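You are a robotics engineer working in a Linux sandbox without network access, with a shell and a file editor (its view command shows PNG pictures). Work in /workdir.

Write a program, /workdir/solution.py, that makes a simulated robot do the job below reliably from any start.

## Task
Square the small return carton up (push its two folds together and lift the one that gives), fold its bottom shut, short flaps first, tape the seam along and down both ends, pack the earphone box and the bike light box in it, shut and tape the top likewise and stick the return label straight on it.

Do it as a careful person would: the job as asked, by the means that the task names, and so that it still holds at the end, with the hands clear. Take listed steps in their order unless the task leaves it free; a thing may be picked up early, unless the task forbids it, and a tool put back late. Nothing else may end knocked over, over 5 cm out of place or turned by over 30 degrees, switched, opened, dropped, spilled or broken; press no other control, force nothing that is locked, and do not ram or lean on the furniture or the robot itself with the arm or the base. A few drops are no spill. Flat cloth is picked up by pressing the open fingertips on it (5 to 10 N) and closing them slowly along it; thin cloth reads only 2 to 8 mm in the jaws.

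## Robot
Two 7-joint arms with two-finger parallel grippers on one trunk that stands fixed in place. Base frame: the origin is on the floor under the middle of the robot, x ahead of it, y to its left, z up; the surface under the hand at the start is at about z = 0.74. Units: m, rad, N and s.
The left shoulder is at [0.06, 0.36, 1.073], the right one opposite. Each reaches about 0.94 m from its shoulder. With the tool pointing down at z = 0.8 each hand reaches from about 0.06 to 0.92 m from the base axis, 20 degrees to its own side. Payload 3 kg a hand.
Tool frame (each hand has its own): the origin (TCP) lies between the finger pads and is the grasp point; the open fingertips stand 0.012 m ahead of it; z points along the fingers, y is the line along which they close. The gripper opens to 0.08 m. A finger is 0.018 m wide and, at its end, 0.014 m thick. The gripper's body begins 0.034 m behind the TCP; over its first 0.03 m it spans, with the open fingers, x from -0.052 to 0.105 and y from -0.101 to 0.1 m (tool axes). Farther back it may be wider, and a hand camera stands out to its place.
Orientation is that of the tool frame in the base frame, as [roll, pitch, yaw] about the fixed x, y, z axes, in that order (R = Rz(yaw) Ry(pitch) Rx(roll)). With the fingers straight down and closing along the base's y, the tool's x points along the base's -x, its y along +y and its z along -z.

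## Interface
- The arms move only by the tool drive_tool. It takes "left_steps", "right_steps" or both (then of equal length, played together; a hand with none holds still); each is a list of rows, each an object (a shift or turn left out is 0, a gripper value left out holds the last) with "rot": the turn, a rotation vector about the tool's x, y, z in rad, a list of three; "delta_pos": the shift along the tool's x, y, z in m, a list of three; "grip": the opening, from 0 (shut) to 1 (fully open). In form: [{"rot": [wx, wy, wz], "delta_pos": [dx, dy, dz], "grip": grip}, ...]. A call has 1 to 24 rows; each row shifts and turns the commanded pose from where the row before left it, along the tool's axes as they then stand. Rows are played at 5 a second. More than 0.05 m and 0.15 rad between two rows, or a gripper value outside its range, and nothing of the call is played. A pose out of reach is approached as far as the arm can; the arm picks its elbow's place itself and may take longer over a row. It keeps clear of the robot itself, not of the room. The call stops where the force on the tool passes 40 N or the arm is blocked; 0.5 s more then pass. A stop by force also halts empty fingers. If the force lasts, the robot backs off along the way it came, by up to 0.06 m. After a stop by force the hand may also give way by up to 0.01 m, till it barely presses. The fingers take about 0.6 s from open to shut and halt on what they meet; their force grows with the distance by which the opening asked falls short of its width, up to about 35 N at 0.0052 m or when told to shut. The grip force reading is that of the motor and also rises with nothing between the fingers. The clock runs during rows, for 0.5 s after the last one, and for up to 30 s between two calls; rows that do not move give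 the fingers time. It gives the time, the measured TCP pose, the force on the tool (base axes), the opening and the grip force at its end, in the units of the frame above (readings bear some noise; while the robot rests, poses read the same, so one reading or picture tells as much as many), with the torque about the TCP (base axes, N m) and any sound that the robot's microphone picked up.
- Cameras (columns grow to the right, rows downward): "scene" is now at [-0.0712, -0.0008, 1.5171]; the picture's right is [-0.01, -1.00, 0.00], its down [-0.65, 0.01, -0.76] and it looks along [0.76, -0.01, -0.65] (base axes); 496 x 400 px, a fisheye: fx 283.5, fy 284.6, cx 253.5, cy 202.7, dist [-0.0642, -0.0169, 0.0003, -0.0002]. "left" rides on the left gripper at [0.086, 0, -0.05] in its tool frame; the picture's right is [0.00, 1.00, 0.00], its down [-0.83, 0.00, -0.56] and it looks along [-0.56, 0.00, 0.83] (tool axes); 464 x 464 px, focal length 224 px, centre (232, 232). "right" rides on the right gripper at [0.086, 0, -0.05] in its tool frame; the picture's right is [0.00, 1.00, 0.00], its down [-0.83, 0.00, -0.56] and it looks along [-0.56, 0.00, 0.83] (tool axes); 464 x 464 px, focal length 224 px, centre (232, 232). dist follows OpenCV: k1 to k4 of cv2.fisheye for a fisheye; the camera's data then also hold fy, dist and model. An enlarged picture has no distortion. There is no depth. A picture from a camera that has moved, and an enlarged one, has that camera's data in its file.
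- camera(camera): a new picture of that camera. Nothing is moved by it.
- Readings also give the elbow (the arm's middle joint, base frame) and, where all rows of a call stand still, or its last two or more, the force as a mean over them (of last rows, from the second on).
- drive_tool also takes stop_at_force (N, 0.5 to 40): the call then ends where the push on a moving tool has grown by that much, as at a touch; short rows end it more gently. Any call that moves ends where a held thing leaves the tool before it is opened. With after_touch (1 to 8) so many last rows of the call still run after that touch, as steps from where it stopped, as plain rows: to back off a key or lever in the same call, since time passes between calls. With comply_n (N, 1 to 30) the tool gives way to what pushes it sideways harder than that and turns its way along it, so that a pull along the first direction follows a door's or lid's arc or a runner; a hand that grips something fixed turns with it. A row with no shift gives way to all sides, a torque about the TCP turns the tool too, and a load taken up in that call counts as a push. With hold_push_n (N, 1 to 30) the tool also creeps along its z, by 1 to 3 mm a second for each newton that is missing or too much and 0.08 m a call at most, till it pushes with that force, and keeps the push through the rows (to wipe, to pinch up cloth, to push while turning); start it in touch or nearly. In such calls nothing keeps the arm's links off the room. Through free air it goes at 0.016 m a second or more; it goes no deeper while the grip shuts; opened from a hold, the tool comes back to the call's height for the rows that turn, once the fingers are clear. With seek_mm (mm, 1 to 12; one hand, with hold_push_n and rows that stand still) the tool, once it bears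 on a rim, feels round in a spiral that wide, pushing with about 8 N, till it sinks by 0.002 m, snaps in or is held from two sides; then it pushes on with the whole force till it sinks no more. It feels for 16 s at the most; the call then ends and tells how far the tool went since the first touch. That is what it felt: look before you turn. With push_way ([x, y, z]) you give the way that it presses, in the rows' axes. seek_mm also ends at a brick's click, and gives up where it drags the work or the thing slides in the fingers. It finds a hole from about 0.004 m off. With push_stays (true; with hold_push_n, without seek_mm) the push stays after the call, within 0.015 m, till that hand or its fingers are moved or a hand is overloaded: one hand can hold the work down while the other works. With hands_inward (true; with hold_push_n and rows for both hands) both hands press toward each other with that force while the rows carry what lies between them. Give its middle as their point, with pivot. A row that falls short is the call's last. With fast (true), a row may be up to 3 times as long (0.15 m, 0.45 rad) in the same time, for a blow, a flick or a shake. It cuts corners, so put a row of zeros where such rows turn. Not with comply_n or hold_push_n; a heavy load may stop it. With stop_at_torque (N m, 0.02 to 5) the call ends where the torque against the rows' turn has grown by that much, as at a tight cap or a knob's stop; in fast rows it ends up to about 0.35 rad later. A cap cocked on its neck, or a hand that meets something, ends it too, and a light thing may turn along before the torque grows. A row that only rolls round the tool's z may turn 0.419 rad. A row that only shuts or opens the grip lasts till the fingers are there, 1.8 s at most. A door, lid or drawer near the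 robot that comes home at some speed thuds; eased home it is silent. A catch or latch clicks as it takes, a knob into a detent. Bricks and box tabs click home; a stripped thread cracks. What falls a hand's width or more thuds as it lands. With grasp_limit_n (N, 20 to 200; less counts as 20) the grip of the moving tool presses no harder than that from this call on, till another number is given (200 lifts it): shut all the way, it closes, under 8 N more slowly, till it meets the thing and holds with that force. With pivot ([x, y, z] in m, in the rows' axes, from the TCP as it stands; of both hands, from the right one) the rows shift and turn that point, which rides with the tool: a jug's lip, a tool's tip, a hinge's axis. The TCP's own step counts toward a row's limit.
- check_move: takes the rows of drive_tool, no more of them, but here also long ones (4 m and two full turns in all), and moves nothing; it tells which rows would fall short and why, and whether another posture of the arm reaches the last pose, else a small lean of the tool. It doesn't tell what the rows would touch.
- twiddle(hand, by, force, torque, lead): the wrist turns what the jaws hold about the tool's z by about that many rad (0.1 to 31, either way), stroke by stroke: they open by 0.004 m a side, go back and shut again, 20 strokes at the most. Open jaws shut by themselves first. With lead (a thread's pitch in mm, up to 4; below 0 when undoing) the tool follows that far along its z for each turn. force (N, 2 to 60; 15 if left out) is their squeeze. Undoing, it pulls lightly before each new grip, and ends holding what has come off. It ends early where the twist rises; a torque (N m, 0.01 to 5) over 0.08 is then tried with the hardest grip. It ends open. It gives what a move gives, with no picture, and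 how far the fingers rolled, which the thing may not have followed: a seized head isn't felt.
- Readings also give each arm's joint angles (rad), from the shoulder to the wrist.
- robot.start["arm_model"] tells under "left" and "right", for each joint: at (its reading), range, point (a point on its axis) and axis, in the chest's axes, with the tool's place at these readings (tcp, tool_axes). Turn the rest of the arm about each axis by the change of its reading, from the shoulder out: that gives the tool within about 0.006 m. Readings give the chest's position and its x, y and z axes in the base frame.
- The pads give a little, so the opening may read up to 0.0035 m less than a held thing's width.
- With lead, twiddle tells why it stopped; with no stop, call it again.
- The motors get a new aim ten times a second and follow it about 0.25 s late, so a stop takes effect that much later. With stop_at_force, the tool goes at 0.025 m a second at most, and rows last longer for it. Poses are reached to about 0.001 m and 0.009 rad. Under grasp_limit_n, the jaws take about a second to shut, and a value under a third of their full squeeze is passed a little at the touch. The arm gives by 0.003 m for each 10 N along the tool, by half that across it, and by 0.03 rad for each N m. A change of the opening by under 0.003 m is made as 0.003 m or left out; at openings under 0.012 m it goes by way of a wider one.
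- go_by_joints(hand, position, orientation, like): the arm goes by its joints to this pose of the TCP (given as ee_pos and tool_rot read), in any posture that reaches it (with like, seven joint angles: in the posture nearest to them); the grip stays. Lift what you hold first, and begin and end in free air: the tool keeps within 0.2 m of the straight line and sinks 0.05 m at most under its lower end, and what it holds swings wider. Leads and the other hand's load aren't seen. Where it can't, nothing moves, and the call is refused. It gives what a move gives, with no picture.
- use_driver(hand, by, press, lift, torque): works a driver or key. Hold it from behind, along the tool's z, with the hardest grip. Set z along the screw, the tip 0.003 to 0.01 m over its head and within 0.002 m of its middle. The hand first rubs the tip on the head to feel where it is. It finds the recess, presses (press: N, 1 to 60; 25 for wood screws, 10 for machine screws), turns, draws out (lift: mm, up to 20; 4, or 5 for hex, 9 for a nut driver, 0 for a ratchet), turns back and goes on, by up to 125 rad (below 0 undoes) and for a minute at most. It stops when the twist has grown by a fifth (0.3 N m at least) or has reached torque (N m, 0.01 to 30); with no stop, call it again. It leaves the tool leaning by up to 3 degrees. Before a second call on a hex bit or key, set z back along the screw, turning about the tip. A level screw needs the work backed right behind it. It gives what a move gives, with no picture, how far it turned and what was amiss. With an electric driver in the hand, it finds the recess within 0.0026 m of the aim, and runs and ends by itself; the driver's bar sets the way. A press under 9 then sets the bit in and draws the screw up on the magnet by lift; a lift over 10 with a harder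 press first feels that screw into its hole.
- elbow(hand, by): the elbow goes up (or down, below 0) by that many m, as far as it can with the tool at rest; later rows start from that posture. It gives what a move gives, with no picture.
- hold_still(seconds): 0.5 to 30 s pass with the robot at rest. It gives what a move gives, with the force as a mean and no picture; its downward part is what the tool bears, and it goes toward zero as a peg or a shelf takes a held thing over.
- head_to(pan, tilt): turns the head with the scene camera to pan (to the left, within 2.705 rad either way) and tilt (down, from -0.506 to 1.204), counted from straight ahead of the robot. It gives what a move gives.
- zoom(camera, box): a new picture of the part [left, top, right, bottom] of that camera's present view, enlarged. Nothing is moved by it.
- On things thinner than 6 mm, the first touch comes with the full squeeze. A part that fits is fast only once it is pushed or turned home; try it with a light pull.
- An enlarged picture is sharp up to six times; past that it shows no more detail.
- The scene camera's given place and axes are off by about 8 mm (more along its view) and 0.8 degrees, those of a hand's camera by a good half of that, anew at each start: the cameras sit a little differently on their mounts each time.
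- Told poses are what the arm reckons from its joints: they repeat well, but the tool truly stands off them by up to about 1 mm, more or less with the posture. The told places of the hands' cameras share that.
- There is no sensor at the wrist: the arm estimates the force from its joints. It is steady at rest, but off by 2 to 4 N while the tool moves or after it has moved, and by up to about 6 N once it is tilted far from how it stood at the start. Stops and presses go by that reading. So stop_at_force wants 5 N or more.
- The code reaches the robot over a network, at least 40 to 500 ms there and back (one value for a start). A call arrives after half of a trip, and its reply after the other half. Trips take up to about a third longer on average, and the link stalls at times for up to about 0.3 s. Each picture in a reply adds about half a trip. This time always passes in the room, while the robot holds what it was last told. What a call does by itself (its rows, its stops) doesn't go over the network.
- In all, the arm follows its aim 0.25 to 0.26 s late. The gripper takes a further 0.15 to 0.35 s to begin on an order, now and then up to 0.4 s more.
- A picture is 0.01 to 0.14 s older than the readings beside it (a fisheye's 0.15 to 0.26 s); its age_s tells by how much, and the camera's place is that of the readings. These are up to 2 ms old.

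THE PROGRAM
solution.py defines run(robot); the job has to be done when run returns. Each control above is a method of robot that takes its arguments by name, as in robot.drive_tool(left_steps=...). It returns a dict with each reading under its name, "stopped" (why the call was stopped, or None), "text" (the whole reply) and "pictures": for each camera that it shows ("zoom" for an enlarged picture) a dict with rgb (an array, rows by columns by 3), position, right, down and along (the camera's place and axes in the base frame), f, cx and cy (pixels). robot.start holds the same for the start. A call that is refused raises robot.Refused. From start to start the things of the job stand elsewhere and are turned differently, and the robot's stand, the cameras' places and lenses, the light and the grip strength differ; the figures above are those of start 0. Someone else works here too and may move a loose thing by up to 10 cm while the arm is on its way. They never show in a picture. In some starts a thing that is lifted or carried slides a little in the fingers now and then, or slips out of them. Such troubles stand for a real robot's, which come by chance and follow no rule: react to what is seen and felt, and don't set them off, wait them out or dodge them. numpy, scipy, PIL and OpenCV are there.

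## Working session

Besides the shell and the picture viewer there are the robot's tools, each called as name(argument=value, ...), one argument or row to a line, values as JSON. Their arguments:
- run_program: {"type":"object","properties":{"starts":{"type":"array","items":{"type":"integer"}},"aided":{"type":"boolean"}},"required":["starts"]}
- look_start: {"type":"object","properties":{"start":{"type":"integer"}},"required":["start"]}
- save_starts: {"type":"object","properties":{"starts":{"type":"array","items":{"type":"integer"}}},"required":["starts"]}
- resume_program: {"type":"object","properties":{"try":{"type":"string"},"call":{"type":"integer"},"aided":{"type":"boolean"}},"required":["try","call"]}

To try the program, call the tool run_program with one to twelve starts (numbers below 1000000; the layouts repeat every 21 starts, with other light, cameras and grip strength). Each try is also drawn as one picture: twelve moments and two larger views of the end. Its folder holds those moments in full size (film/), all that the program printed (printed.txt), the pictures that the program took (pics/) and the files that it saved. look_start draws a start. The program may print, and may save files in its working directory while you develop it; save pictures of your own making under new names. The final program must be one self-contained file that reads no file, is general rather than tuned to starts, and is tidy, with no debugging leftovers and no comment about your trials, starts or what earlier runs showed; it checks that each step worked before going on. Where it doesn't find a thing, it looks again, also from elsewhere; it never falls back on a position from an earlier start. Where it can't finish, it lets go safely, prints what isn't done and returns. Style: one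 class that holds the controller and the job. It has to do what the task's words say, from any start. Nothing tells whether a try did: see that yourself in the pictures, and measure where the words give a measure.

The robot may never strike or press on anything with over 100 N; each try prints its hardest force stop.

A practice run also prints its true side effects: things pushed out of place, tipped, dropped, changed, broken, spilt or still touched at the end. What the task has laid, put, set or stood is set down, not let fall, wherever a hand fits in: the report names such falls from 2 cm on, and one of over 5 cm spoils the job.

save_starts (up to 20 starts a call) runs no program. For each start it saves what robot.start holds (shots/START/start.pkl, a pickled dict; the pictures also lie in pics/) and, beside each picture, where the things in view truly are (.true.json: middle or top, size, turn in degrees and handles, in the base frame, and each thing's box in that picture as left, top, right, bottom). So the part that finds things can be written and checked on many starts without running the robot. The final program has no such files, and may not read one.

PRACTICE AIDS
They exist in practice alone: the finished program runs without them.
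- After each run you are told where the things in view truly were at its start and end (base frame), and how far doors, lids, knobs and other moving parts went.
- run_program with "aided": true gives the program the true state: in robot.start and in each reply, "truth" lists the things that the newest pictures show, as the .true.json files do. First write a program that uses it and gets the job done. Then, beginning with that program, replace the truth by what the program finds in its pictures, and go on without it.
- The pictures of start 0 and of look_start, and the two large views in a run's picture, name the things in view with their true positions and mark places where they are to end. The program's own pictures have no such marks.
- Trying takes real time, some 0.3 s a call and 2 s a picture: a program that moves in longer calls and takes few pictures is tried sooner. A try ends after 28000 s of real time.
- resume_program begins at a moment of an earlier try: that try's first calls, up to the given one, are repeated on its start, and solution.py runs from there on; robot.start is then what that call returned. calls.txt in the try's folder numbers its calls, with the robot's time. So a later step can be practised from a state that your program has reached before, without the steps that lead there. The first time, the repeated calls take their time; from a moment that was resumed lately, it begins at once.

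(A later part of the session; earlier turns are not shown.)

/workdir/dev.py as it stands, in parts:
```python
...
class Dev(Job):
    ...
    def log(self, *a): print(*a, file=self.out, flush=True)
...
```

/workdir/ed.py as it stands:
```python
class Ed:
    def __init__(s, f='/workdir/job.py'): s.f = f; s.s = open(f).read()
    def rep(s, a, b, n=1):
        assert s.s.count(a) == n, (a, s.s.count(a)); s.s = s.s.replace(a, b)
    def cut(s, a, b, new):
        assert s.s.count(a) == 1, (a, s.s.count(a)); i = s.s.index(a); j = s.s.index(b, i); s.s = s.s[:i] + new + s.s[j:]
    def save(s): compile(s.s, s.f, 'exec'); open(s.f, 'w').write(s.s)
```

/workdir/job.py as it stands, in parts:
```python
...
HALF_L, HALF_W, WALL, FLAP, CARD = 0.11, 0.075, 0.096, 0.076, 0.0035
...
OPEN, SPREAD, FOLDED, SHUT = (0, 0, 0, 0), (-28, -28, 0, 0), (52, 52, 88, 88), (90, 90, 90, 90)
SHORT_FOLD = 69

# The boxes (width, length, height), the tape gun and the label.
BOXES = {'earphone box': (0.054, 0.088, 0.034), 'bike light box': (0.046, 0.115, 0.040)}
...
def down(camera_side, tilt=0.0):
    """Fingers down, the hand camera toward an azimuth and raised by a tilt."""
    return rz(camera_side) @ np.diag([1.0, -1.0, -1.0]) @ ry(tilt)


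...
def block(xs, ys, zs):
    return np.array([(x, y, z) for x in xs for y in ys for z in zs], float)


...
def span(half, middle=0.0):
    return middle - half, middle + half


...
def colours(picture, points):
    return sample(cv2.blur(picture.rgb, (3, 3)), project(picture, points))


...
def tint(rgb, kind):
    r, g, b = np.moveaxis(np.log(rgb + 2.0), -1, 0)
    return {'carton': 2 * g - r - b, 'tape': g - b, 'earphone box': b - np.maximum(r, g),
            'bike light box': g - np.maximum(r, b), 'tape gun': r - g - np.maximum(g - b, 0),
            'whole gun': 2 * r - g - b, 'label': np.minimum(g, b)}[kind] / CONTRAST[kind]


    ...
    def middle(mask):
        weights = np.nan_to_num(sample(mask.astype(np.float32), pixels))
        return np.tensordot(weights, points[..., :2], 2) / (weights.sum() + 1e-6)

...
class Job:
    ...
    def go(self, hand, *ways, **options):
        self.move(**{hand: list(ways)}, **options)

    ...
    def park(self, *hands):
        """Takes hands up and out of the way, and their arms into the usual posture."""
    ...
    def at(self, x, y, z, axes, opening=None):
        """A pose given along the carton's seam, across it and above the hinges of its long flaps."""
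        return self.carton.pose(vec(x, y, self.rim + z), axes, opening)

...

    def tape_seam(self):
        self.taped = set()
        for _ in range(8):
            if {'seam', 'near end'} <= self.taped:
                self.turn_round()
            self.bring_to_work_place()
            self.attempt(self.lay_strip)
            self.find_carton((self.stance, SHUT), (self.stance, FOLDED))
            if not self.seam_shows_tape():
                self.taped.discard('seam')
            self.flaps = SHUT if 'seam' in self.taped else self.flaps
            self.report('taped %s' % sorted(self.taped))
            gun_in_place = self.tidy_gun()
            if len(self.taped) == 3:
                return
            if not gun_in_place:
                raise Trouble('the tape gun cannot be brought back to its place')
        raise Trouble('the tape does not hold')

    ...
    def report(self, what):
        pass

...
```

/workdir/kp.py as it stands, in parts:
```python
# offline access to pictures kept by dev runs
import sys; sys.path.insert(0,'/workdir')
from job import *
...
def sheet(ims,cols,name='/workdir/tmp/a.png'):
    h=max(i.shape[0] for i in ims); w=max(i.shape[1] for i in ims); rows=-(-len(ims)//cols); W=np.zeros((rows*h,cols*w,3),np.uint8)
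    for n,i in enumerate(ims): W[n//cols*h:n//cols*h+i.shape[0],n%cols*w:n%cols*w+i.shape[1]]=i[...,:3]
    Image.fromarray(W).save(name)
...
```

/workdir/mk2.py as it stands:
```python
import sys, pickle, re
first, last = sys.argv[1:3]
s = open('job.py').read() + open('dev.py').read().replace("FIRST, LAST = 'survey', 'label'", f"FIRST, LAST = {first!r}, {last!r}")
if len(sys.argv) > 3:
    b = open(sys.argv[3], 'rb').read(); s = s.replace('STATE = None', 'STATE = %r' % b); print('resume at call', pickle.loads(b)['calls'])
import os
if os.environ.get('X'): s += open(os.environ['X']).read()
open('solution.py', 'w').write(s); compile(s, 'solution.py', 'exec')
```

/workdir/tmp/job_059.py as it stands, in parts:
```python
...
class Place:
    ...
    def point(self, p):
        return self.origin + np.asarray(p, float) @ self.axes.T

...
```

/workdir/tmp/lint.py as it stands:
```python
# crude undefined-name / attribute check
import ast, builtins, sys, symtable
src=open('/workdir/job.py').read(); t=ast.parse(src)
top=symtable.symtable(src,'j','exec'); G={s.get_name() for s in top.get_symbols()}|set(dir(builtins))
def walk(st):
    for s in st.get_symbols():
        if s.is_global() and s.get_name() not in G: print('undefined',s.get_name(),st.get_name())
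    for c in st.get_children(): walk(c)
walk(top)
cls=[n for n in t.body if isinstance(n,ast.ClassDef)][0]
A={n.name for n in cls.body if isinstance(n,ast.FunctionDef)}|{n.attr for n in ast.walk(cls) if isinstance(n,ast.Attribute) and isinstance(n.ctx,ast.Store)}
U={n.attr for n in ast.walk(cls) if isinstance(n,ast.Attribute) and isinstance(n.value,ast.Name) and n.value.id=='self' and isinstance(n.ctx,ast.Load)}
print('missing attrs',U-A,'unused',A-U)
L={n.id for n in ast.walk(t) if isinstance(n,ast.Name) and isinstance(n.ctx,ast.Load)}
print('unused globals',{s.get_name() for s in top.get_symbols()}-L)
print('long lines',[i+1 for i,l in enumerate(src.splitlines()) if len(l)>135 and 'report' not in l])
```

run_program(
  starts=[1,3,4,9,13,19],
  aided=true,
)

```text
start 1: the program ran to its end; ended at 1059 s after 477 calls; force stops 0; side effects: none; picture: runs/079_start1/film.png
truly, at the start (base frame, m): small return carton middle [0.658, 0.227, 0.742], turned -62.0 degrees; earphone box middle [0.612, 0.441, 0.757], turned 65.0 degrees; small return carton inside top [0.621, 0.207, 0.818], turned -62.0 degrees; bike light box middle [0.643, 0.555, 0.76], turned -48.0 degrees; return label middle [0.635, -0.325, 0.815], turned -113.0 degrees; small return carton back bottom flap middle [0.653, 0.055, 0.751], turned to 0.0 degrees (shut 90.0, open 0.0); small return carton left bottom flap middle [0.569, 0.219, 0.748], turned to 0.0 degrees (shut 90.0, open 0.0); small return carton left wall middle [0.642, 0.258, 0.748], turned to 2.0 degrees (shut 90.0, open 0.0); small return carton front bottom flap middle [0.582, 0.187, 0.742], turned to 0.0 degrees (shut 90.0, open 0.0); small return carton back wall middle [0.729, 0.095, 0.751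], turned to 178.0 degrees (shut 90.0, open 0.0); small return carton left top flap middle [0.714, 0.297, 0.748], turned to 0.0 degrees (shut 90.0, open 0.0); small return carton back top flap middle [0.805, 0.136, 0.751], turned to 0.0 degrees (shut 90.0, open 0.0); small return carton front top flap middle [0.734, 0.268, 0.742], turned to 0.0 degrees (shut 90.0, open 0.0)
truly, at the end (base frame, m): small return carton middle [0.647, 0.139, 0.79], turned -13.0 degrees; return label middle [0.637, 0.101, 0.84], turned -103.0 degrees; small return carton left top flap middle [0.559, 0.081, 0.834], turned to 89.7 degrees (shut 90.0, open 0.0); small return carton front top flap middle [0.639, 0.102, 0.838], turned to 90.0 degrees (shut 90.0, open 0.0); label feeder middle [0.665, -0.338, 0.777], turned -113.0 degrees; small return carton left wall middle [0.522, 0.089, 0.79], turned to 89.5 degrees (shut 90.0, open 0.0); small return carton back top flap middle [0.622, 0.026, 0.838], turned to 90.0 degrees (shut 90.0, open 0.0)
truly, parts that move: small return carton back bottom flap turns from 90 (shut) to 0 (open) degrees: 0 at the start, -2.2 to 90.3 on the way, 90 at the end; small return carton left bottom flap turns from 90 (shut) to 0 (open) degrees: 0 at the start, -0.3 to 121.4 on the way, 89.7 at the end; small return carton left wall turns from 90 (shut) to 0 (open) degrees: 2 at the start, 2 to 135 on the way, 89.5 at the end; small return carton front bottom flap turns from 90 (shut) to 0 (open) degrees: 0 at the start, 0 to 90.3 on the way, 90 at the end; small return carton back wall turns from 90 (shut) to 0 (open) degrees: 178 at the start, 45 to 178 on the way, 90.5 at the end; small return carton left top flap turns from 90 (shut) to 0 (open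) degrees: 0 at the start, -0.5 to 112.7 on the way, 89.7 at the end; small return carton back top flap turns from 90 (shut) to 0 (open) degrees: 0 at the start, -51.6 to 90.2 on the way, 90 at the end; small return carton front top flap turns from 90 (shut) to 0 (open) degrees: 0 at the start, -52.6 to 90.1 on the way, 90 at the end
Mishap: stopped in row 7 (right hand): the held thing left the tool; the commanded pose is now the measured one
DONE up to label

start 3: the program ran to its end; ended at 1325 s after 637 calls; force stops 0; side effects: none; picture: runs/079_start3/film.png
truly, at the start (base frame, m): earphone box middle [0.612, 0.407, 0.757], turned 27.0 degrees; small return carton inside top [0.653, 0.105, 0.818], turned -90.0 degrees; bike light box middle [0.892, 0.083, 0.76], turned -93.0 degrees; return label middle [0.738, -0.425, 0.815], turned -90.0 degrees; red tape gun middle [0.719, -0.262, 0.769], turned 0.0 degrees; small return carton back bottom flap middle [0.609, -0.045, 0.751], turned to 0.0 degrees (shut 90.0, open 0.0); small return carton back wall middle [0.695, -0.045, 0.751], turned to 178.0 degrees (shut 90.0, open 0.0); small return carton left bottom flap middle [0.613, 0.14, 0.748], turned to 0.0 degrees (shut 90.0, open 0.0); small return carton back top flap middle [0.781, -0.045, 0.751], turned to 0.0 degrees (shut 90.0, open 0.0); small return carton front bottom flap middle [0.609, 0.105, 0.742], turned to 0.0 degrees (shut 90.0, open 0.0); label feeder middle [0.771, -0.425, 0.777], turned -90.0 degrees; small return carton left wall middle [0.695, 0.14, 0.748], turned to 2.0 degrees (shut 90.0, open 0.0); small return carton left top flap middle [0.777, 0.14, 0.748], turned to 0.0 degrees (shut 90.0, open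 0.0); small return carton front top flap middle [0.781, 0.105, 0.742], turned to 0.0 degrees (shut 90.0, open 0.0)
truly, at the end (base frame, m): small return carton middle [0.663, 0.076, 0.79], turned -19.0 degrees; return label middle [0.65, 0.039, 0.84], turned -108.0 degrees; small return carton left top flap middle [0.572, 0.027, 0.834], turned to 89.7 degrees (shut 90.0, open 0.0); small return carton back top flap middle [0.632, -0.035, 0.838], turned to 90.1 degrees (shut 90.0, open 0.0); small return carton front top flap middle [0.651, 0.04, 0.838], turned to 89.7 degrees (shut 90.0, open 0.0)
truly, parts that move: small return carton back bottom flap turns from 90 (shut) to 0 (open) degrees: 0 at the start, -2.1 to 90.3 on the way, 90 at the end; small return carton back wall turns from 90 (shut) to 0 (open) degrees: 178 at the start, 45 to 178 on the way, 92.2 at the end; small return carton left bottom flap turns from 90 (shut) to 0 (open) degrees: 0 at the start, 0 to 122.6 on the way, 89.7 at the end; small return carton back top flap turns from 90 (shut) to 0 (open) degrees: 0 at the start, -51.3 to 90.3 on the way, 90.1 at the end; small return carton front bottom flap turns from 90 (shut) to 0 (open) degrees: 0 at the start, -0.1 to 90.3 on the way, 90 at the end; small return carton left wall turns from 90 (shut) to 0 (open) degrees: 2 at the start, 2 to 135 on the way, 87.8 at the end; small return carton left top flap turns from 90 (shut) to 0 (open) degrees: 0 at the start, -0.3 to 112 on the way, 89.7 at the end; small return carton front top flap turns from 90 (shut) to 0 (open) degrees: 0 at the start, -52.3 to 89.8 on the way, 89.7 at the end
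Mishap: the tape does not take on the near end
Mishap: stopped in row 12 (right hand): the held thing left the tool; the commanded pose is now the measured one
Mishap: stopped in row 12 (left hand): the held thing left the tool; the commanded pose is now the measured one
Mishap: stopped in row 9 (left hand): the held thing left the tool; the commanded pose is now the measured one
DONE up to label

start 4: the program ran to its end; ended at 1395 s after 663 calls; force stops 0; side effects: none; picture: runs/079_start4/film.png
truly, at the start (base frame, m): small return carton middle [0.655, 0.216, 0.742], turned -69.0 degrees; earphone box middle [0.607, 0.414, 0.757], turned -32.0 degrees; small return carton inside top [0.615, 0.2, 0.818], turned -69.0 degrees; bike light box middle [0.798, 0.469, 0.76], turned -116.0 degrees; return label middle [0.718, -0.36, 0.815], turned -64.0 degrees; small return carton back bottom flap middle [0.629, 0.045, 0.751], turned to 0.0 degrees (shut 90.0, open 0.0); small return carton right bottom flap middle [0.646, 0.013, 0.744], turned to -0.0 degrees (shut 90.0, open 0.0); small return carton back wall middle [0.709, 0.076, 0.751], turned to 178.0 degrees (shut 90.0, open 0.0); red tape gun middle [0.738, -0.129, 0.769], turned -5.0 degrees; small return carton front bottom flap middle [0.574, 0.184, 0.742], turned to 0.0 degrees (shut 90.0, open 0.0); small return carton left bottom flap middle [0.565, 0.218, 0.748], turned to 0.0 degrees (shut 90.0, open 0.0); small return carton left wall middle [0.642, 0.248, 0.748], turned to 2.0 degrees (shut 90.0, open 0.0); small return carton back top flap middle [0.79, 0.108, 0.751], turned to 0.0 degrees (shut 90.0, open 0.0); label feeder middle [0.748, -0.346, 0.777], turned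 -64.0 degrees; small return carton left top flap middle [0.719, 0.278, 0.748], turned to 0.0 degrees (shut 90.0, open 0.0)
truly, at the end (base frame, m): small return carton middle [0.638, 0.167, 0.79], turned -14.0 degrees; return label middle [0.628, 0.129, 0.84], turned -104.0 degrees; small return carton left top flap middle [0.55, 0.112, 0.834], turned to 89.7 degrees (shut 90.0, open 0.0); small return carton front top flap middle [0.628, 0.13, 0.838], turned to 90.0 degrees (shut 90.0, open 0.0); small return carton left wall middle [0.512, 0.12, 0.79], turned to 88.1 degrees (shut 90.0, open 0.0); small return carton back top flap middle [0.614, 0.054, 0.838], turned to 90.0 degrees (shut 90.0, open 0.0); small return carton right top flap middle [0.692, 0.073, 0.834], turned to 89.7 degrees (shut 90.0, open 0.0)
truly, parts that move: small return carton back bottom flap turns from 90 (shut) to 0 (open) degrees: 0 at the start, -2.2 to 90.3 on the way, 90 at the end; small return carton right bottom flap turns from 90 (shut) to 0 (open) degrees: -0 at the start, -0.3 to 114.5 on the way, 89.7 at the end; small return carton back wall turns from 90 (shut) to 0 (open) degrees: 178 at the start, 45 to 178 on the way, 91.9 at the end; small return carton front bottom flap turns from 90 (shut) to 0 (open) degrees: 0 at the start, -0.3 to 90.3 on the way, 90 at the end; small return carton left bottom flap turns from 90 (shut) to 0 (open) degrees: 0 at the start, -0.1 to 121.4 on the way, 89.7 at the end; small return carton left wall turns from 90 (shut) to 0 (open) degrees: 2 at the start, 2 to 135 on the way, 88.1 at the end; small return carton back top flap turns from 90 (shut) to 0 (open) degrees: 0 at the start, -52.4 to 90.3 on the way, 90 at the end; small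 return carton left top flap turns from 90 (shut) to 0 (open) degrees: 0 at the start, -1.1 to 116.9 on the way, 89.7 at the end
Mishap: the tape does not take on the seam
Mishap: stopped in row 1 (left hand): the held thing left the tool; the commanded pose is now the measured one
DONE up to label

start 9: the program ran to its end; ended at 1069 s after 504 calls; force stops 0; side effects: none; picture: runs/079_start9/film.png
truly, at the start (base frame, m): small return carton middle [0.695, 0.055, 0.742], turned -90.0 degrees; earphone box middle [0.585, 0.317, 0.757], turned 111.0 degrees; small return carton inside top [0.653, 0.055, 0.818], turned -90.0 degrees; bike light box middle [0.826, 0.333, 0.76], turned -40.0 degrees; return label middle [0.738, -0.475, 0.815], turned -90.0 degrees; small return carton back bottom flap middle [0.609, -0.095, 0.751], turned to 0.0 degrees (shut 90.0, open 0.0); red tape gun middle [0.719, -0.312, 0.769], turned 0.0 degrees; small return carton back wall middle [0.695, -0.095, 0.751], turned to 178.0 degrees (shut 90.0, open 0.0); small return carton left bottom flap middle [0.613, 0.09, 0.748], turned to 0.0 degrees (shut 90.0, open 0.0); small return carton left wall middle [0.695, 0.09, 0.748], turned to 2.0 degrees (shut 90.0, open 0.0); small return carton back top flap middle [0.781, -0.095, 0.751], turned to 0.0 degrees (shut 90.0, open 0.0); small return carton front bottom flap middle [0.609, 0.055, 0.742], turned to 0.0 degrees (shut 90.0, open 0.0); small return carton left top flap middle [0.777, 0.09, 0.748], turned to 0.0 degrees (shut 90.0, open 0.0); label feeder middle [0.771, -0.475, 0.777], turned -90.0 degrees; small return carton front top flap middle [0.781, 0.055, 0.742], turned to 0.0 degrees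 (shut 90.0, open 0.0)
truly, at the end (base frame, m): small return carton middle [0.665, 0.077, 0.79], turned -21.0 degrees; return label middle [0.651, 0.04, 0.84], turned -110.0 degrees; small return carton left top flap middle [0.572, 0.032, 0.834], turned to 89.7 degrees (shut 90.0, open 0.0); small return carton back top flap middle [0.63, -0.033, 0.838], turned to 90.0 degrees (shut 90.0, open 0.0); small return carton front top flap middle [0.652, 0.042, 0.838], turned to 90.0 degrees (shut 90.0, open 0.0)
truly, parts that move: small return carton back bottom flap turns from 90 (shut) to 0 (open) degrees: 0 at the start, -2.2 to 90.3 on the way, 90 at the end; small return carton back wall turns from 90 (shut) to 0 (open) degrees: 178 at the start, 45 to 178 on the way, 92.2 at the end; small return carton left bottom flap turns from 90 (shut) to 0 (open) degrees: 0 at the start, 0 to 121 on the way, 89.7 at the end; small return carton left wall turns from 90 (shut) to 0 (open) degrees: 2 at the start, 2 to 135 on the way, 87.8 at the end; small return carton back top flap turns from 90 (shut) to 0 (open) degrees: 0 at the start, -52 to 90.2 on the way, 90 at the end; small return carton front bottom flap turns from 90 (shut) to 0 (open) degrees: 0 at the start, -0.3 to 90.3 on the way, 90 at the end; small return carton left top flap turns from 90 (shut) to 0 (open) degrees: 0 at the start, -0.8 to 110.6 on the way, 89.7 at the end; small return carton front top flap turns from 90 (shut) to 0 (open) degrees: 0 at the start, -52.7 to 90.1 on the way, 90 at the end
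Mishap: stopped in row 9 (right hand): the held thing left the tool; the commanded pose is now the measured one
DONE up to label

start 13: the program ran to its end; ended at 1002 s after 462 calls; force stops 0; side effects: none; picture: runs/079_start13/film.png
truly, at the start (base frame, m): earphone box middle [0.706, 0.36, 0.757], turned -84.0 degrees; small return carton inside top [0.644, 0.176, 0.818], turned -95.0 degrees; bike light box middle [0.847, 0.348, 0.76], turned 47.0 degrees; return label middle [0.693, -0.391, 0.815], turned -73.0 degrees; small return carton right wall middle [0.67, -0.013, 0.744], turned to 2.0 degrees (shut 90.0, open 0.0); small return carton right bottom flap middle [0.588, -0.005, 0.744], turned to -0.0 degrees (shut 90.0, open 0.0); small return carton back wall middle [0.673, 0.023, 0.751], turned to 178.0 degrees (shut 90.0, open 0.0); small return carton back bottom flap middle [0.587, 0.03, 0.751], turned to 0.0 degrees (shut 90.0, open 0.0); small return carton back top flap middle [0.759, 0.015, 0.751], turned to 0.0 degrees (shut 90.0, open 0.0); label feeder middle [0.725, -0.381, 0.777], turned -73.0 degrees; red tape gun middle [0.878, -0.22, 0.769], turned 1.0 degrees; small return carton left bottom flap middle [0.607, 0.214, 0.748], turned to 0.0 degrees (shut 90.0, open 0.0); small return carton front bottom flap middle [0.6, 0.179, 0.742], turned to 0.0 degrees (shut 90.0, open 0.0); small return carton left wall middle [0.689, 0.207, 0.748], turned to 2.0 degrees (shut 90.0, open 0.0); small return carton front top flap middle [0.772, 0.165, 0.742], turned to 0.0 degrees (shut 90.0, open 0.0)
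truly, at the end (base frame, m): small return carton middle [0.658, 0.079, 0.79], turned -20.0 degrees; return label middle [0.642, 0.042, 0.84], turned -110.0 degrees; small return carton left top flap middle [0.563, 0.031, 0.834], turned to 89.7 degrees (shut 90.0, open 0.0); small return carton back top flap middle [0.62, -0.03, 0.838], turned to 89.9 degrees (shut 90.0, open 0.0); small return carton front top flap middle [0.645, 0.043, 0.838], turned to 90.0 degrees (shut 90.0, open 0.0)
truly, parts that move: small return carton right wall turns from 90 (shut) to 0 (open) degrees: 2 at the start, 2 to 92.6 on the way, 89.6 at the end; small return carton right bottom flap turns from 90 (shut) to 0 (open) degrees: -0 at the start, -0 to 111.6 on the way, 89.7 at the end; small return carton back wall turns from 90 (shut) to 0 (open) degrees: 178 at the start, 45 to 178 on the way, 90.4 at the end; small return carton back bottom flap turns from 90 (shut) to 0 (open) degrees: 0 at the start, -2.2 to 90.3 on the way, 90 at the end; small return carton back top flap turns from 90 (shut) to 0 (open) degrees: 0 at the start, -52.2 to 90 on the way, 89.9 at the end; small return carton left bottom flap turns from 90 (shut) to 0 (open) degrees: 0 at the start, -0.1 to 123 on the way, 89.7 at the end; small return carton front bottom flap turns from 90 (shut) to 0 (open) degrees: 0 at the start, 0 to 90.3 on the way, 90 at the end; small return carton left wall turns from 90 (shut) to 0 (open) degrees: 2 at the start, 2 to 135 on the way, 89.6 at the end
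DONE up to label

start 19: the program ran to its end; ended at 1414 s after 605 calls; force stops 0; side effects: none; picture: runs/079_start19/film.png
truly, at the start (base frame, m): small return carton middle [0.695, 0.105, 0.742], turned -90.0 degrees; earphone box middle [0.667, 0.403, 0.757], turned 8.0 degrees; small return carton inside top [0.653, 0.105, 0.818], turned -90.0 degrees; bike light box middle [0.888, 0.081, 0.76], turned 125.0 degrees; return label middle [0.738, -0.425, 0.815], turned -90.0 degrees; red tape gun middle [0.719, -0.262, 0.769], turned 0.0 degrees; small return carton right bottom flap middle [0.613, -0.08, 0.744], turned to -0.0 degrees (shut 90.0, open 0.0); small return carton right wall middle [0.695, -0.08, 0.744], turned to 2.0 degrees (shut 90.0, open 0.0); small return carton back bottom flap middle [0.609, -0.045, 0.751], turned to 0.0 degrees (shut 90.0, open 0.0); small return carton back wall middle [0.695, -0.045, 0.751], turned to 178.0 degrees (shut 90.0, open 0.0); small return carton left bottom flap middle [0.613, 0.14, 0.748], turned to 0.0 degrees (shut 90.0, open 0.0); small return carton left wall middle [0.695, 0.14, 0.748], turned to 2.0 degrees (shut 90.0, open 0.0); small return carton front bottom flap middle [0.609, 0.105, 0.742], turned to 0.0 degrees (shut 90.0, open 0.0); small return carton back top flap middle [0.781, -0.045, 0.751], turned to 0.0 degrees (shut 90.0, open 0.0); label feeder middle [0.771, -0.425, 0.777], turned -90.0 degrees; small return carton left top flap middle [0.777, 0.14, 0.748], turned to 0.0 degrees (shut 90.0, open 0.0)
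truly, at the end (base frame, m): small return carton middle [0.664, 0.082, 0.79], turned -20.0 degrees; return label middle [0.65, 0.046, 0.84], turned -110.0 degrees; small return carton left top flap middle [0.57, 0.035, 0.834], turned to 89.7 degrees (shut 90.0, open 0.0); small return carton front top flap middle [0.65, 0.046, 0.838], turned to 90.0 degrees (shut 90.0, open 0.0); small return carton back top flap middle [0.628, -0.028, 0.838], turned to 89.9 degrees (shut 90.0, open 0.0); small return carton left wall middle [0.534, 0.047, 0.79], turned to 88.3 degrees (shut 90.0, open 0.0)
truly, parts that move: small return carton right bottom flap turns from 90 (shut) to 0 (open) degrees: -0 at the start, -0 to 115.9 on the way, 89.7 at the end; small return carton right wall turns from 90 (shut) to 0 (open) degrees: 2 at the start, 2 to 92.6 on the way, 88.3 at the end; small return carton back bottom flap turns from 90 (shut) to 0 (open) degrees: 0 at the start, -3.1 to 90.3 on the way, 89.9 at the end; small return carton back wall turns from 90 (shut) to 0 (open) degrees: 178 at the start, 45 to 178 on the way, 91.7 at the end; small return carton left bottom flap turns from 90 (shut) to 0 (open) degrees: 0 at the start, 0 to 122.4 on the way, 89.7 at the end; small return carton left wall turns from 90 (shut) to 0 (open) degrees: 2 at the start, 2 to 135 on the way, 88.3 at the end; small return carton front bottom flap turns from 90 (shut) to 0 (open) degrees: 0 at the start, -2.1 to 90.3 on the way, 89.9 at the end; small return carton back top flap turns from 90 (shut) to 0 (open) degrees: 0 at the start, -52.7 to 90.2 on the way, 89.9 at the end
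DONE up to label
```

```bash
cd /workdir && cat > sm.sh <<'E'
#!/bin/bash
for d in runs/$1_start*; do echo "== $d"; grep "=====\|MISHAP\|> [a-z_]*gun[a-z_]* \|> slide_c\|> drag\|> tow\|> push_r\|> lay_\|> put_\|> flip\|taped\|label seen\|thud" $d/log.txt | sed -E "s/ +#[0-9]+$//; s/ \(the readings.*one//; s/; the commanded.*one//; s/^ +//; s/> //; s/'//g; s/===== ([a-z0-9]+).*/|\1/; s/^\[[0-9]+ #[0-9]+\] //; s/stopped in row [0-9]+ //; s/, go, move//; s/the held thing left the tool/SLIP/; s/!! //; s/ +/ /g; s/ tilt.*//; s/taped \[far end, near end, seam\]:/TAPED/" | tr '\n' ';' ; echo; done
E
chmod +x sm.sh; ./sm.sh 079; cat > ends.py <<'E'
import sys; sys.path.insert(0,'/workdir')
from kp import *
ims=[]
for d in sorted(glob.glob(f'/workdir/runs/{sys.argv[1]}_start*')):
    for f in sorted(glob.glob(d+'/v*_end.png')):
        im=np.asarray(Image.open(f).convert('RGB'))[110:350,112:352]; im=(255*(im/max(np.percentile(im,99),1)).clip(0,1)**.7).astype(np.uint8).copy()
        cv2.putText(im,d.split('start')[1],(3,15),0,.5,(255,255,0),1); ims.append(cv2.resize(im,(200,200),interpolation=cv2.INTER_AREA))
sheet(ims,8)
E
python3 ends.py 079
```

```text
== runs/079_start1
|survey;|clear;|square;|stand;|fold1;|tape1;lay_strip;MISHAP (right hand): SLIP [lay_strip, take_gun];taped []:;lay_strip;TAPED;|turn;flip;|pack;put_box_in (earphone box,);put_box_in (bike light box,);|fold2;|tape2;lay_strip;TAPED;|label;label seen [-3.9 0.6] 0.6 0.90: true [-2.8 -1.9 -3. ] -0.5;label seen [-4. 0.5] 0.6 0.92: true [-3. -1.8 -3. ] -0.5;
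== runs/079_start13
|survey;|clear;|square;|stand;|fold1;|tape1;lay_strip;TAPED;|turn;flip;|pack;put_box_in (earphone box,);put_box_in (bike light box,);|fold2;|tape2;lay_strip;TAPED;|label;label seen [-5.3 0.4] 0.3 0.93: true [-2.6 -2.3 -3. ] -0.5;label seen [-5.2 0.4] 0.3 0.93: true [-2.2 -2.1 -3. ] -0.4;
== runs/079_start19
|survey;|clear;|square;|stand;|fold1;|tape1;lay_strip;taped [near end, seam]:;push_round (92,);push_round (np.float64(91.47908999972492),);lay_strip;TAPED;|turn;flip;|pack;put_box_in (earphone box,);put_box_in (bike light box,);|fold2;|tape2;lay_strip;taped [near end, seam]:;push_round (92,);push_round (np.float64(84.0949123228948),);lay_strip;TAPED;|label;label seen [-4.4 1.9] 0.6 0.92: true [-2.2 -1.5 -3. ] 0.1;label seen [-4.3 1.7] 0.6 0.92: true [-2.6 -1.2 -3. ] 0.1;
== runs/079_start3
|survey;|clear;|square;|stand;|fold1;|tape1;lay_strip;MISHAP the tape does not take on the near end [lay_strip, tape_near_end];taped [far end, seam]:;slide_carton;lay_strip;MISHAP (right hand): SLIP [lay_strip, take_gun];taped [far end, seam]:;straighten_gun;lay_strip;TAPED;|turn;flip;|pack;put_box_in (earphone box,);put_box_in (bike light box,);404 heard: thud;MISHAP (left hand): SLIP [put_box_in];put_box_in (bike light box,);430 heard: thud;MISHAP (left hand): SLIP [put_box_in];put_box_in (bike light box,);|fold2;|tape2;lay_strip;TAPED;|label;label seen [-4.9 -0.1] 0.8 0.98: true [-3.4 -2.1 -3. ] 0.2;label seen [-5.1 -0.1] 0.8 0.98: true [-3.9 -2.1 -3. ] 0.3;
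== runs/079_start4
|survey;|clear;|square;|stand;|fold1;|tape1;lay_strip;taped [near end, seam]:;push_round (92,);push_round (np.float64(88.95352218301197),);lay_strip;MISHAP the tape does not take on the seam [lay_strip, tape_along];taped [far end, seam]:;lay_strip;TAPED;|turn;flip;|pack;put_box_in (earphone box,);MISHAP (left hand): SLIP [put_box_in, take_box, shift];put_box_in (earphone box,);put_box_in (bike light box,);|fold2;|tape2;lay_strip;taped [near end, seam]:;push_round (92,);push_round (np.float64(83.0921030022896),);lay_strip;TAPED;|label;label seen [-4.2 0.6] 0.7 0.96: true [-2.7 -1.3 -3. ] 0.3;label seen [-4.4 0.4] 0.5 0.99: true [-2.8 -1.5 -3. ] 0.3;
== runs/079_start9
|survey;|clear;|square;|stand;|fold1;|tape1;lay_strip;MISHAP (right hand): SLIP [lay_strip, take_gun];taped []:;straighten_gun;lay_strip;TAPED;|turn;flip;|pack;put_box_in (earphone box,);put_box_in (bike light box,);|fold2;|tape2;lay_strip;TAPED;|label;label seen [-4.4 0.5] 0.1 1.00: true [-2.9 -2.3 -3. ] 0.4;label seen [-4.4 0.3] 0.1 1.00: true [-3. -2.5 -3. ] 0.4;
```

View /workdir/tmp/a.png

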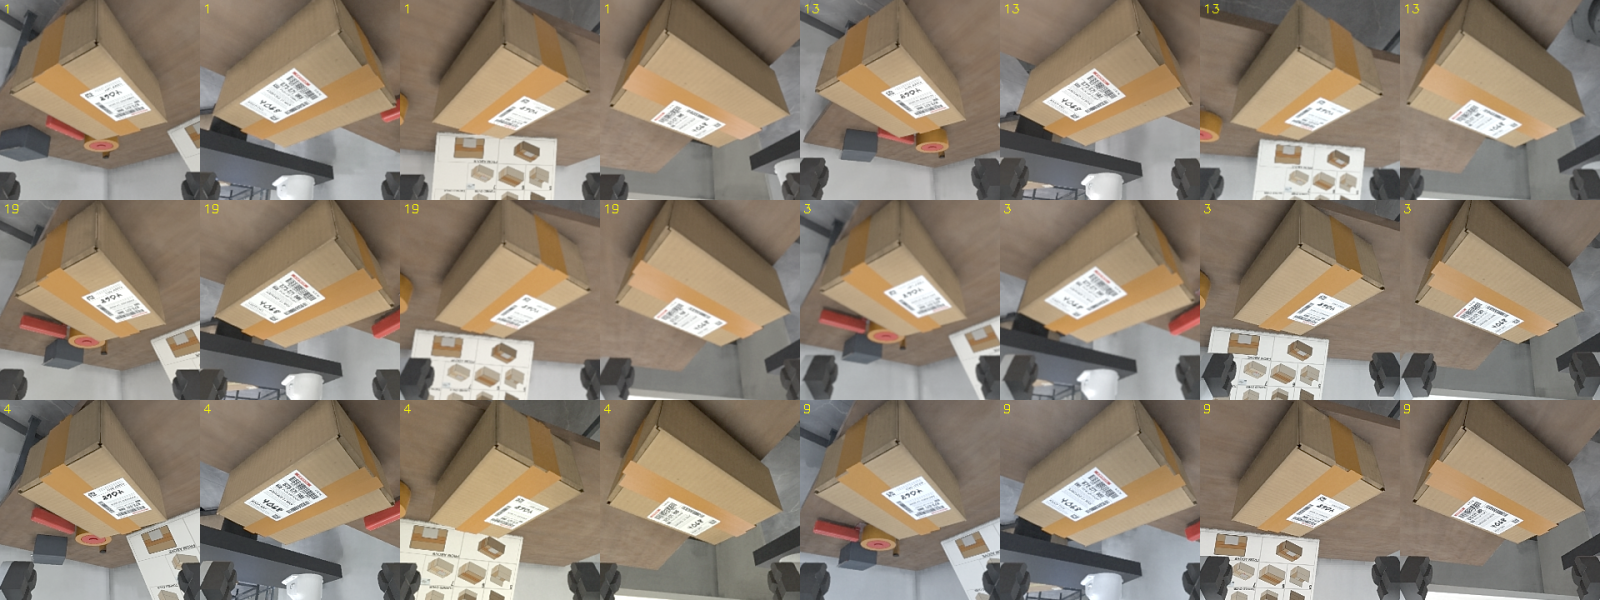

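```bash
cd /workdir && python3 - <<'E'
import sys; sys.path.insert(0,'/workdir')
from ed import Ed
e=Ed()
e.rep("""    def tape_seam(self):
""",'''    def end_shows_tape(self, end):
        """Looks at one end of the carton and tells whether tape runs down its middle."""
        def wall(y):
            points = block((ENDS[end] * (HALF_L + CARD),), span(y), self.rim - np.linspace(0.01, 0.032, 6))
            return tint(colours(picture, self.carton.point(points)[None]), 'tape')

        self.go('right', self.at(0, 0, 0.16, down(270), 0.08),
                self.at(ENDS[end] * (HALF_L + 0.04), 0, 0.08, down(270 + 90 * ENDS[end])), rest=2, slack=0.04)
        picture = self.picture('right')
        self.report('taped? %s %s' % (end, np.round(wall(0.008) - np.median(wall(0.052)), 1)))
        return np.mean(wall(0.008) - np.median(wall(0.052)) > 0.3) > 0.7

    def tape_seam(self):
''')
e.rep("""            self.flaps = SHUT if 'seam' in self.taped else self.flaps
""","""            if 'seam' in self.taped:
                self.flaps = SHUT
                self.park('left')
                self.taped -= {end for end in ENDS if end in self.taped and not self.end_shows_tape(end)}
""")
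e.rep("SHORT_FOLD = 69\n","SHORT_FOLD = 69\nENDS = {'far end': 1, 'near end': -1}\n")
e.save()
open('/workdir/x_end.py','w').write('''

class Ends(Dev):
    def seam_shows_tape(self):
        r = super().seam_shows_tape()
        if r and 'far end' not in self.taped:
            self.park('left'); self.log('taped? BARE:'); self.end_shows_tape('far end')
        return r


def run(robot):
    Ends(robot).run()
''')
E
X=x_end.py python3 mk2.py survey label; python3 tmp/lint.py
```

```text
missing attrs set() unused {'__init__', 'set_down', 'run'}
unused globals {'run'}
long lines []
```

run_program(
  starts=[4,6,14,19],
  aided=true,
)

```text
start 4: the program ran to its end; ended at 871 s after 436 calls; force stops 1, the hardest at 40 N; side effects: none; picture: runs/080_start4/film.png
truly, at the start (base frame, m): small return carton middle [0.655, 0.216, 0.742], turned -69.0 degrees; earphone box middle [0.607, 0.414, 0.757], turned -32.0 degrees; small return carton inside top [0.615, 0.2, 0.818], turned -69.0 degrees; bike light box middle [0.798, 0.469, 0.76], turned -116.0 degrees; return label middle [0.718, -0.36, 0.815], turned -64.0 degrees; small return carton back bottom flap middle [0.629, 0.045, 0.751], turned to 0.0 degrees (shut 90.0, open 0.0); small return carton right bottom flap middle [0.646, 0.013, 0.744], turned to -0.0 degrees (shut 90.0, open 0.0); small return carton back wall middle [0.709, 0.076, 0.751], turned to 178.0 degrees (shut 90.0, open 0.0); red tape gun middle [0.738, -0.129, 0.769], turned -5.0 degrees; small return carton front bottom flap middle [0.574, 0.184, 0.742], turned to 0.0 degrees (shut 90.0, open 0.0); small return carton left bottom flap middle [0.565, 0.218, 0.748], turned to 0.0 degrees (shut 90.0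, open 0.0); small return carton left wall middle [0.642, 0.248, 0.748], turned to 2.0 degrees (shut 90.0, open 0.0); small return carton back top flap middle [0.79, 0.108, 0.751], turned to 0.0 degrees (shut 90.0, open 0.0); label feeder middle [0.748, -0.346, 0.777], turned -64.0 degrees; small return carton left top flap middle [0.719, 0.278, 0.748], turned to 0.0 degrees (shut 90.0, open 0.0)
truly, at the end (base frame, m): small return carton middle [0.651, 0.162, 0.864], turned 170.0 degrees; earphone box middle [0.63, 0.524, 0.757], turned 0.0 degrees; small return carton inside top [0.637, 0.087, 0.906], turned 170.0 degrees; bike light box middle [0.76, 0.522, 0.76], turned 180.0 degrees; return label middle [0.718, -0.36, 0.815], turned -64.0 degrees; small return carton right bottom flap middle [0.561, 0.099, 0.908], turned to 90.0 degrees (shut 90.0, open 0.0); small return carton front bottom flap middle [0.644, 0.125, 0.912], turned to 90.3 degrees (shut 90.0, open 0.0); small return carton right wall middle [0.524, 0.107, 0.864], turned to 87.4 degrees (shut 90.0, open 0.0); small return carton back bottom flap middle [0.624, 0.05, 0.912], turned to 90.1 degrees (shut 90.0, open 0.0); small return carton left bottom flap middle [0.707, 0.076, 0.908], turned to 90.0 degrees (shut 90.0, open 0.0); small return carton right top flap middle [0.524, 0.108, 0.782], turned to -0.0 degrees (shut 90.0, open 0.0); small return carton back wall middle [0.617, 0.013, 0.864], turned to 92.6 degrees (shut 90.0, open 0.0); small return carton front top flap middle [0.651, 0.162, 0.778], turned to 1.3 degrees (shut 90.0, open 0.0)
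truly, parts that move: small return carton back bottom flap turns from 90 (shut) to 0 (open) degrees: 0 at the start, -2.2 to 90.2 on the way, 90.1 at the end; small return carton right bottom flap turns from 90 (shut) to 0 (open) degrees: -0 at the start, -0 to 115.4 on the way, 90 at the end; small return carton back wall turns from 90 (shut) to 0 (open) degrees: 178 at the start, 45 to 178 on the way, 92.6 at the end; small return carton front bottom flap turns from 90 (shut) to 0 (open) degrees: 0 at the start, -1.1 to 90.3 on the way, 90.3 at the end; small return carton left bottom flap turns from 90 (shut) to 0 (open) degrees: 0 at the start, -0.2 to 119.7 on the way, 90 at the end; small return carton left wall turns from 90 (shut) to 0 (open) degrees: 2 at the start, 2 to 135 on the way, 87.4 at the end; small return carton back top flap turns from 90 (shut) to 0 (open) degrees: 0 at the start, 0 to 1.5 on the way, 1 at the end; small return carton left top flap turns from 90 (shut) to 0 (open) degrees: 0 at the start, 0 to 0 on the way, 0 at the end
Mishap: stopped in row 19 (right hand): the held thing left the tool; the commanded pose is now the measured one
Mishap: stopped in row 8 (right hand): the held thing left the tool; the commanded pose is now the measured one
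Mishap: stopped in row 2 (right hand): the force on the tool passed its limit at 40 N (the readings are from after the stop); the commanded pose is now the measured one
Mishap: stopped in row 17 (right hand): the held thing left the tool; the commanded pose is now the measured one
FAILED in tape1 RuntimeError('the right hand cannot reach its aim')

start 6: the program ran to its end; ended at 1670 s after 786 calls; force stops 0; side effects: none; picture: runs/080_start6/film.png
truly, at the start (base frame, m): small return carton middle [0.665, 0.09, 0.742], turned -88.0 degrees; earphone box middle [0.635, 0.386, 0.757], turned -146.0 degrees; small return carton inside top [0.623, 0.089, 0.818], turned -88.0 degrees; bike light box middle [0.781, 0.327, 0.76], turned 105.0 degrees; return label middle [0.628, -0.476, 0.815], turned -55.0 degrees; small return carton back bottom flap middle [0.584, -0.062, 0.751], turned to 0.0 degrees (shut 90.0, open 0.0); red tape gun middle [0.715, -0.246, 0.769], turned 9.0 degrees; small return carton back wall middle [0.67, -0.06, 0.751], turned to 178.0 degrees (shut 90.0, open 0.0); small return carton left bottom flap middle [0.582, 0.123, 0.748], turned to 0.0 degrees (shut 90.0, open 0.0); small return carton back top flap middle [0.756, -0.057, 0.751], turned to 0.0 degrees (shut 90.0, open 0.0); small return carton left wall middle [0.664, 0.125, 0.748], turned to 2.0 degrees (shut 90.0, open 0.0); small return carton front bottom flap middle [0.579, 0.087, 0.742], turned to 0.0 degrees (shut 90.0, open 0.0); label feeder middle [0.655, -0.457, 0.777], turned -55.0 degrees; small return carton left top flap middle [0.747, 0.128, 0.748], turned to 0.0 degrees (shut 90.0, open 0.0); small return carton front top flap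 middle [0.752, 0.093, 0.742], turned to 0.0 degrees (shut 90.0, open 0.0)
truly, at the end (base frame, m): small return carton middle [0.65, 0.054, 0.79], turned 162.0 degrees; return label middle [0.628, -0.476, 0.815], turned -55.0 degrees; small return carton right top flap middle [0.602, 0.151, 0.834], turned to 90.0 degrees (shut 90.0, open 0.0); small return carton back top flap middle [0.681, 0.165, 0.838], turned to 90.3 degrees (shut 90.0, open 0.0); small return carton right wall middle [0.565, 0.162, 0.79], turned to 88.2 degrees (shut 90.0, open 0.0); small return carton front top flap middle [0.662, 0.09, 0.838], turned to 90.2 degrees (shut 90.0, open 0.0); small return carton back wall middle [0.693, 0.201, 0.79], turned to 91.8 degrees (shut 90.0, open 0.0); label feeder middle [0.655, -0.457, 0.777], turned -55.0 degrees
truly, parts that move: small return carton back bottom flap turns from 90 (shut) to 0 (open) degrees: 0 at the start, -2.1 to 90.3 on the way, 90 at the end; small return carton back wall turns from 90 (shut) to 0 (open) degrees: 178 at the start, 45 to 178 on the way, 91.8 at the end; small return carton left bottom flap turns from 90 (shut) to 0 (open) degrees: 0 at the start, -0.1 to 123.3 on the way, 89.7 at the end; small return carton back top flap turns from 90 (shut) to 0 (open) degrees: 0 at the start, -52.1 to 90.3 on the way, 90.3 at the end; small return carton left wall turns from 90 (shut) to 0 (open) degrees: 2 at the start, 2 to 135 on the way, 88.2 at the end; small return carton front bottom flap turns from 90 (shut) to 0 (open) degrees: 0 at the start, -0.8 to 90.4 on the way, 90 at the end; small return carton left top flap turns from 90 (shut) to 0 (open) degrees: 0 at the start, -0.1 to 120.1 on the way, 90 at the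 end; small return carton front top flap turns from 90 (shut) to 0 (open) degrees: 0 at the start, -51.6 to 90.3 on the way, 90.2 at the end
Mishap: the tape does not take on the seam
Mishap: the tape does not take on the seam
Mishap: the tape does not take on the seam
Mishap: stopped in row 7 (right hand): the held thing left the tool; the commanded pose is now the measured one
Mishap: the right hand cannot reach its aim
Mishap: the right hand cannot reach its aim
Mishap: the right hand cannot reach its aim
Mishap: the right hand cannot reach its aim
Mishap: the right hand cannot reach its aim
Mishap: the right hand cannot reach its aim
Mishap: the right hand cannot reach its aim
Mishap: the right hand cannot reach its aim
FAILED in tape2 RuntimeError('the carton cannot be brought to its place')

start 14: the program ran to its end; ended at 1549 s after 632 calls; force stops 0; side effects: none; picture: runs/080_start14/film.png
truly, at the start (base frame, m): small return carton middle [0.745, 0.155, 0.742], turned -90.0 degrees; earphone box middle [0.687, 0.331, 0.757], turned -177.0 degrees; small return carton inside top [0.703, 0.155, 0.818], turned -90.0 degrees; bike light box middle [0.838, 0.404, 0.76], turned -166.0 degrees; return label middle [0.788, -0.375, 0.815], turned -90.0 degrees; small return carton right bottom flap middle [0.663, -0.03, 0.744], turned to -0.0 degrees (shut 90.0, open 0.0); small return carton back bottom flap middle [0.659, 0.005, 0.751], turned to 0.0 degrees (shut 90.0, open 0.0); small return carton left bottom flap middle [0.663, 0.19, 0.748], turned to 0.0 degrees (shut 90.0, open 0.0); small return carton front bottom flap middle [0.659, 0.155, 0.742], turned to 0.0 degrees (shut 90.0, open 0.0); red tape gun middle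 [0.769, -0.212, 0.769], turned 0.0 degrees; small return carton back wall middle [0.745, 0.005, 0.751], turned to 178.0 degrees (shut 90.0, open 0.0); small return carton left wall middle [0.745, 0.19, 0.748], turned to 2.0 degrees (shut 90.0, open 0.0); small return carton left top flap middle [0.827, 0.19, 0.748], turned to 0.0 degrees (shut 90.0, open 0.0); small return carton back top flap middle [0.831, 0.005, 0.751], turned to 0.0 degrees (shut 90.0, open 0.0)
truly, at the end (base frame, m): small return carton middle [0.62, -0.019, 0.864], turned -16.0 degrees; earphone box middle [0.63, 0.469, 0.757], turned -180.0 degrees; small return carton inside top [0.642, 0.055, 0.906], turned -16.0 degrees; bike light box middle [0.759, 0.469, 0.76], turned -180.0 degrees; return label middle [0.788, -0.375, 0.815], turned -90.0 degrees; small return carton left bottom flap middle [0.572, 0.075, 0.908], turned to 90.0 degrees (shut 90.0, open 0.0); small return carton back bottom flap middle [0.654, 0.092, 0.912], turned to 90.3 degrees (shut 90.0, open 0.0); small return carton left wall middle [0.535, 0.086, 0.864], turned to 89.3 degrees (shut 90.0, open 0.0); small return carton back wall middle [0.664, 0.128, 0.864], turned to 90.7 degrees (shut 90.0, open 0.0); small return carton front bottom flap middle [0.631, 0.018, 0.912], turned to 90.3 degrees (shut 90.0, open 0.0); small return carton right bottom flap middle [0.713, 0.035, 0.908], turned to 90.0 degrees (shut 90.0, open 0.0); small return carton left top flap middle [0.535, 0.086, 0.782], turned to -0.1 degrees (shut 90.0, open 0.0)
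truly, parts that move: small return carton right bottom flap turns from 90 (shut) to 0 (open) degrees: -0 at the start, -0.4 to 115.1 on the way, 90 at the end; small return carton back bottom flap turns from 90 (shut) to 0 (open) degrees: 0 at the start, -2.2 to 90.3 on the way, 90.3 at the end; small return carton left bottom flap turns from 90 (shut) to 0 (open) degrees: 0 at the start, -0.2 to 119.7 on the way, 90 at the end; small return carton front bottom flap turns from 90 (shut) to 0 (open) degrees: 0 at the start, 0 to 90.4 on the way, 90.3 at the end; small return carton back wall turns from 90 (shut) to 0 (open) degrees: 178 at the start, 45 to 178 on the way, 90.7 at the end; small return carton left wall turns from 90 (shut) to 0 (open) degrees: 2 at the start, 2 to 135 on the way, 89.3 at the end; small return carton left top flap turns from 90 (shut) to 0 (open) degrees: 0 at the start, -0.2 to 0 on the way, -0.1 at the end; small return carton back top flap turns from 90 (shut) to 0 (open) degrees: 0 at the start, -10.1 to 0.7 on the way, -0.6 at the end
Mishap: the tape does not take on the seam
Mishap: the tape does not take on the seam
Mishap: the tape does not take on the seam
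Mishap: the tape does not take on the seam
Mishap: the tape does not take on the seam
Mishap: the tape does not take on the seam
Mishap: the tape does not take on the seam
FAILED in tape1 RuntimeError('the tape does not hold')

start 19: the program ran to its end; ended at 1497 s after 639 calls; force stops 0; side effects: none; picture: runs/080_start19/film.png
truly, at the start (base frame, m): small return carton middle [0.695, 0.105, 0.742], turned -90.0 degrees; earphone box middle [0.667, 0.403, 0.757], turned 8.0 degrees; small return carton inside top [0.653, 0.105, 0.818], turned -90.0 degrees; bike light box middle [0.888, 0.081, 0.76], turned 125.0 degrees; return label middle [0.738, -0.425, 0.815], turned -90.0 degrees; red tape gun middle [0.719, -0.262, 0.769], turned 0.0 degrees; small return carton right bottom flap middle [0.613, -0.08, 0.744], turned to -0.0 degrees (shut 90.0, open 0.0); small return carton right wall middle [0.695, -0.08, 0.744], turned to 2.0 degrees (shut 90.0, open 0.0); small return carton back bottom flap middle [0.609, -0.045, 0.751], turned to 0.0 degrees (shut 90.0, open 0.0); small return carton back wall middle [0.695, -0.045, 0.751], turned to 178.0 degrees (shut 90.0, open 0.0); small return carton left bottom flap middle [0.613, 0.14, 0.748], turned to 0.0 degrees (shut 90.0, open 0.0); small return carton left wall middle [0.695, 0.14, 0.748], turned to 2.0 degrees (shut 90.0, open 0.0); small return carton front bottom flap middle [0.609, 0.105, 0.742], turned to 0.0 degrees (shut 90.0, open 0.0); small return carton back top flap middle [0.781, -0.045, 0.751], turned to 0.0 degrees (shut 90.0, open 0.0); label feeder middle [0.771, -0.425, 0.777], turned -90.0 degrees; small return carton left top flap middle [0.777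, 0.14, 0.748], turned to 0.0 degrees (shut 90.0, open 0.0)
truly, at the end (base frame, m): small return carton middle [0.664, 0.082, 0.79], turned -22.0 degrees; return label middle [0.65, 0.045, 0.84], turned -111.0 degrees; small return carton left top flap middle [0.57, 0.038, 0.835], turned to 89.7 degrees (shut 90.0, open 0.0); small return carton front top flap middle [0.65, 0.046, 0.838], turned to 90.0 degrees (shut 90.0, open 0.0); small return carton back top flap middle [0.626, -0.027, 0.838], turned to 89.8 degrees (shut 90.0, open 0.0); small return carton left wall middle [0.534, 0.051, 0.79], turned to 88.1 degrees (shut 90.0, open 0.0)
truly, parts that move: small return carton right bottom flap turns from 90 (shut) to 0 (open) degrees: -0 at the start, -0.1 to 115.3 on the way, 89.7 at the end; small return carton right wall turns from 90 (shut) to 0 (open) degrees: 2 at the start, 2 to 92.6 on the way, 88.1 at the end; small return carton back bottom flap turns from 90 (shut) to 0 (open) degrees: 0 at the start, -2.1 to 90.3 on the way, 89.9 at the end; small return carton back wall turns from 90 (shut) to 0 (open) degrees: 178 at the start, 45 to 178 on the way, 91.9 at the end; small return carton left bottom flap turns from 90 (shut) to 0 (open) degrees: 0 at the start, -0.6 to 124.4 on the way, 89.7 at the end; small return carton left wall turns from 90 (shut) to 0 (open) degrees: 2 at the start, 2 to 135 on the way, 88.1 at the end; small return carton front bottom flap turns from 90 (shut) to 0 (open) degrees: 0 at the start, 0 to 90.3 on the way, 89.9 at the end; small return carton back top flap turns from 90 (shut) to 0 (open) degrees: 0 at the start, -53.1 to 90.1 on the way, 89.8 at the end
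Mishap: stopped in row 7 (left hand): the force on the tool changed by as much as was asked; the commanded pose now lies on the row's line, as far along as the tool got
DONE up to label
```

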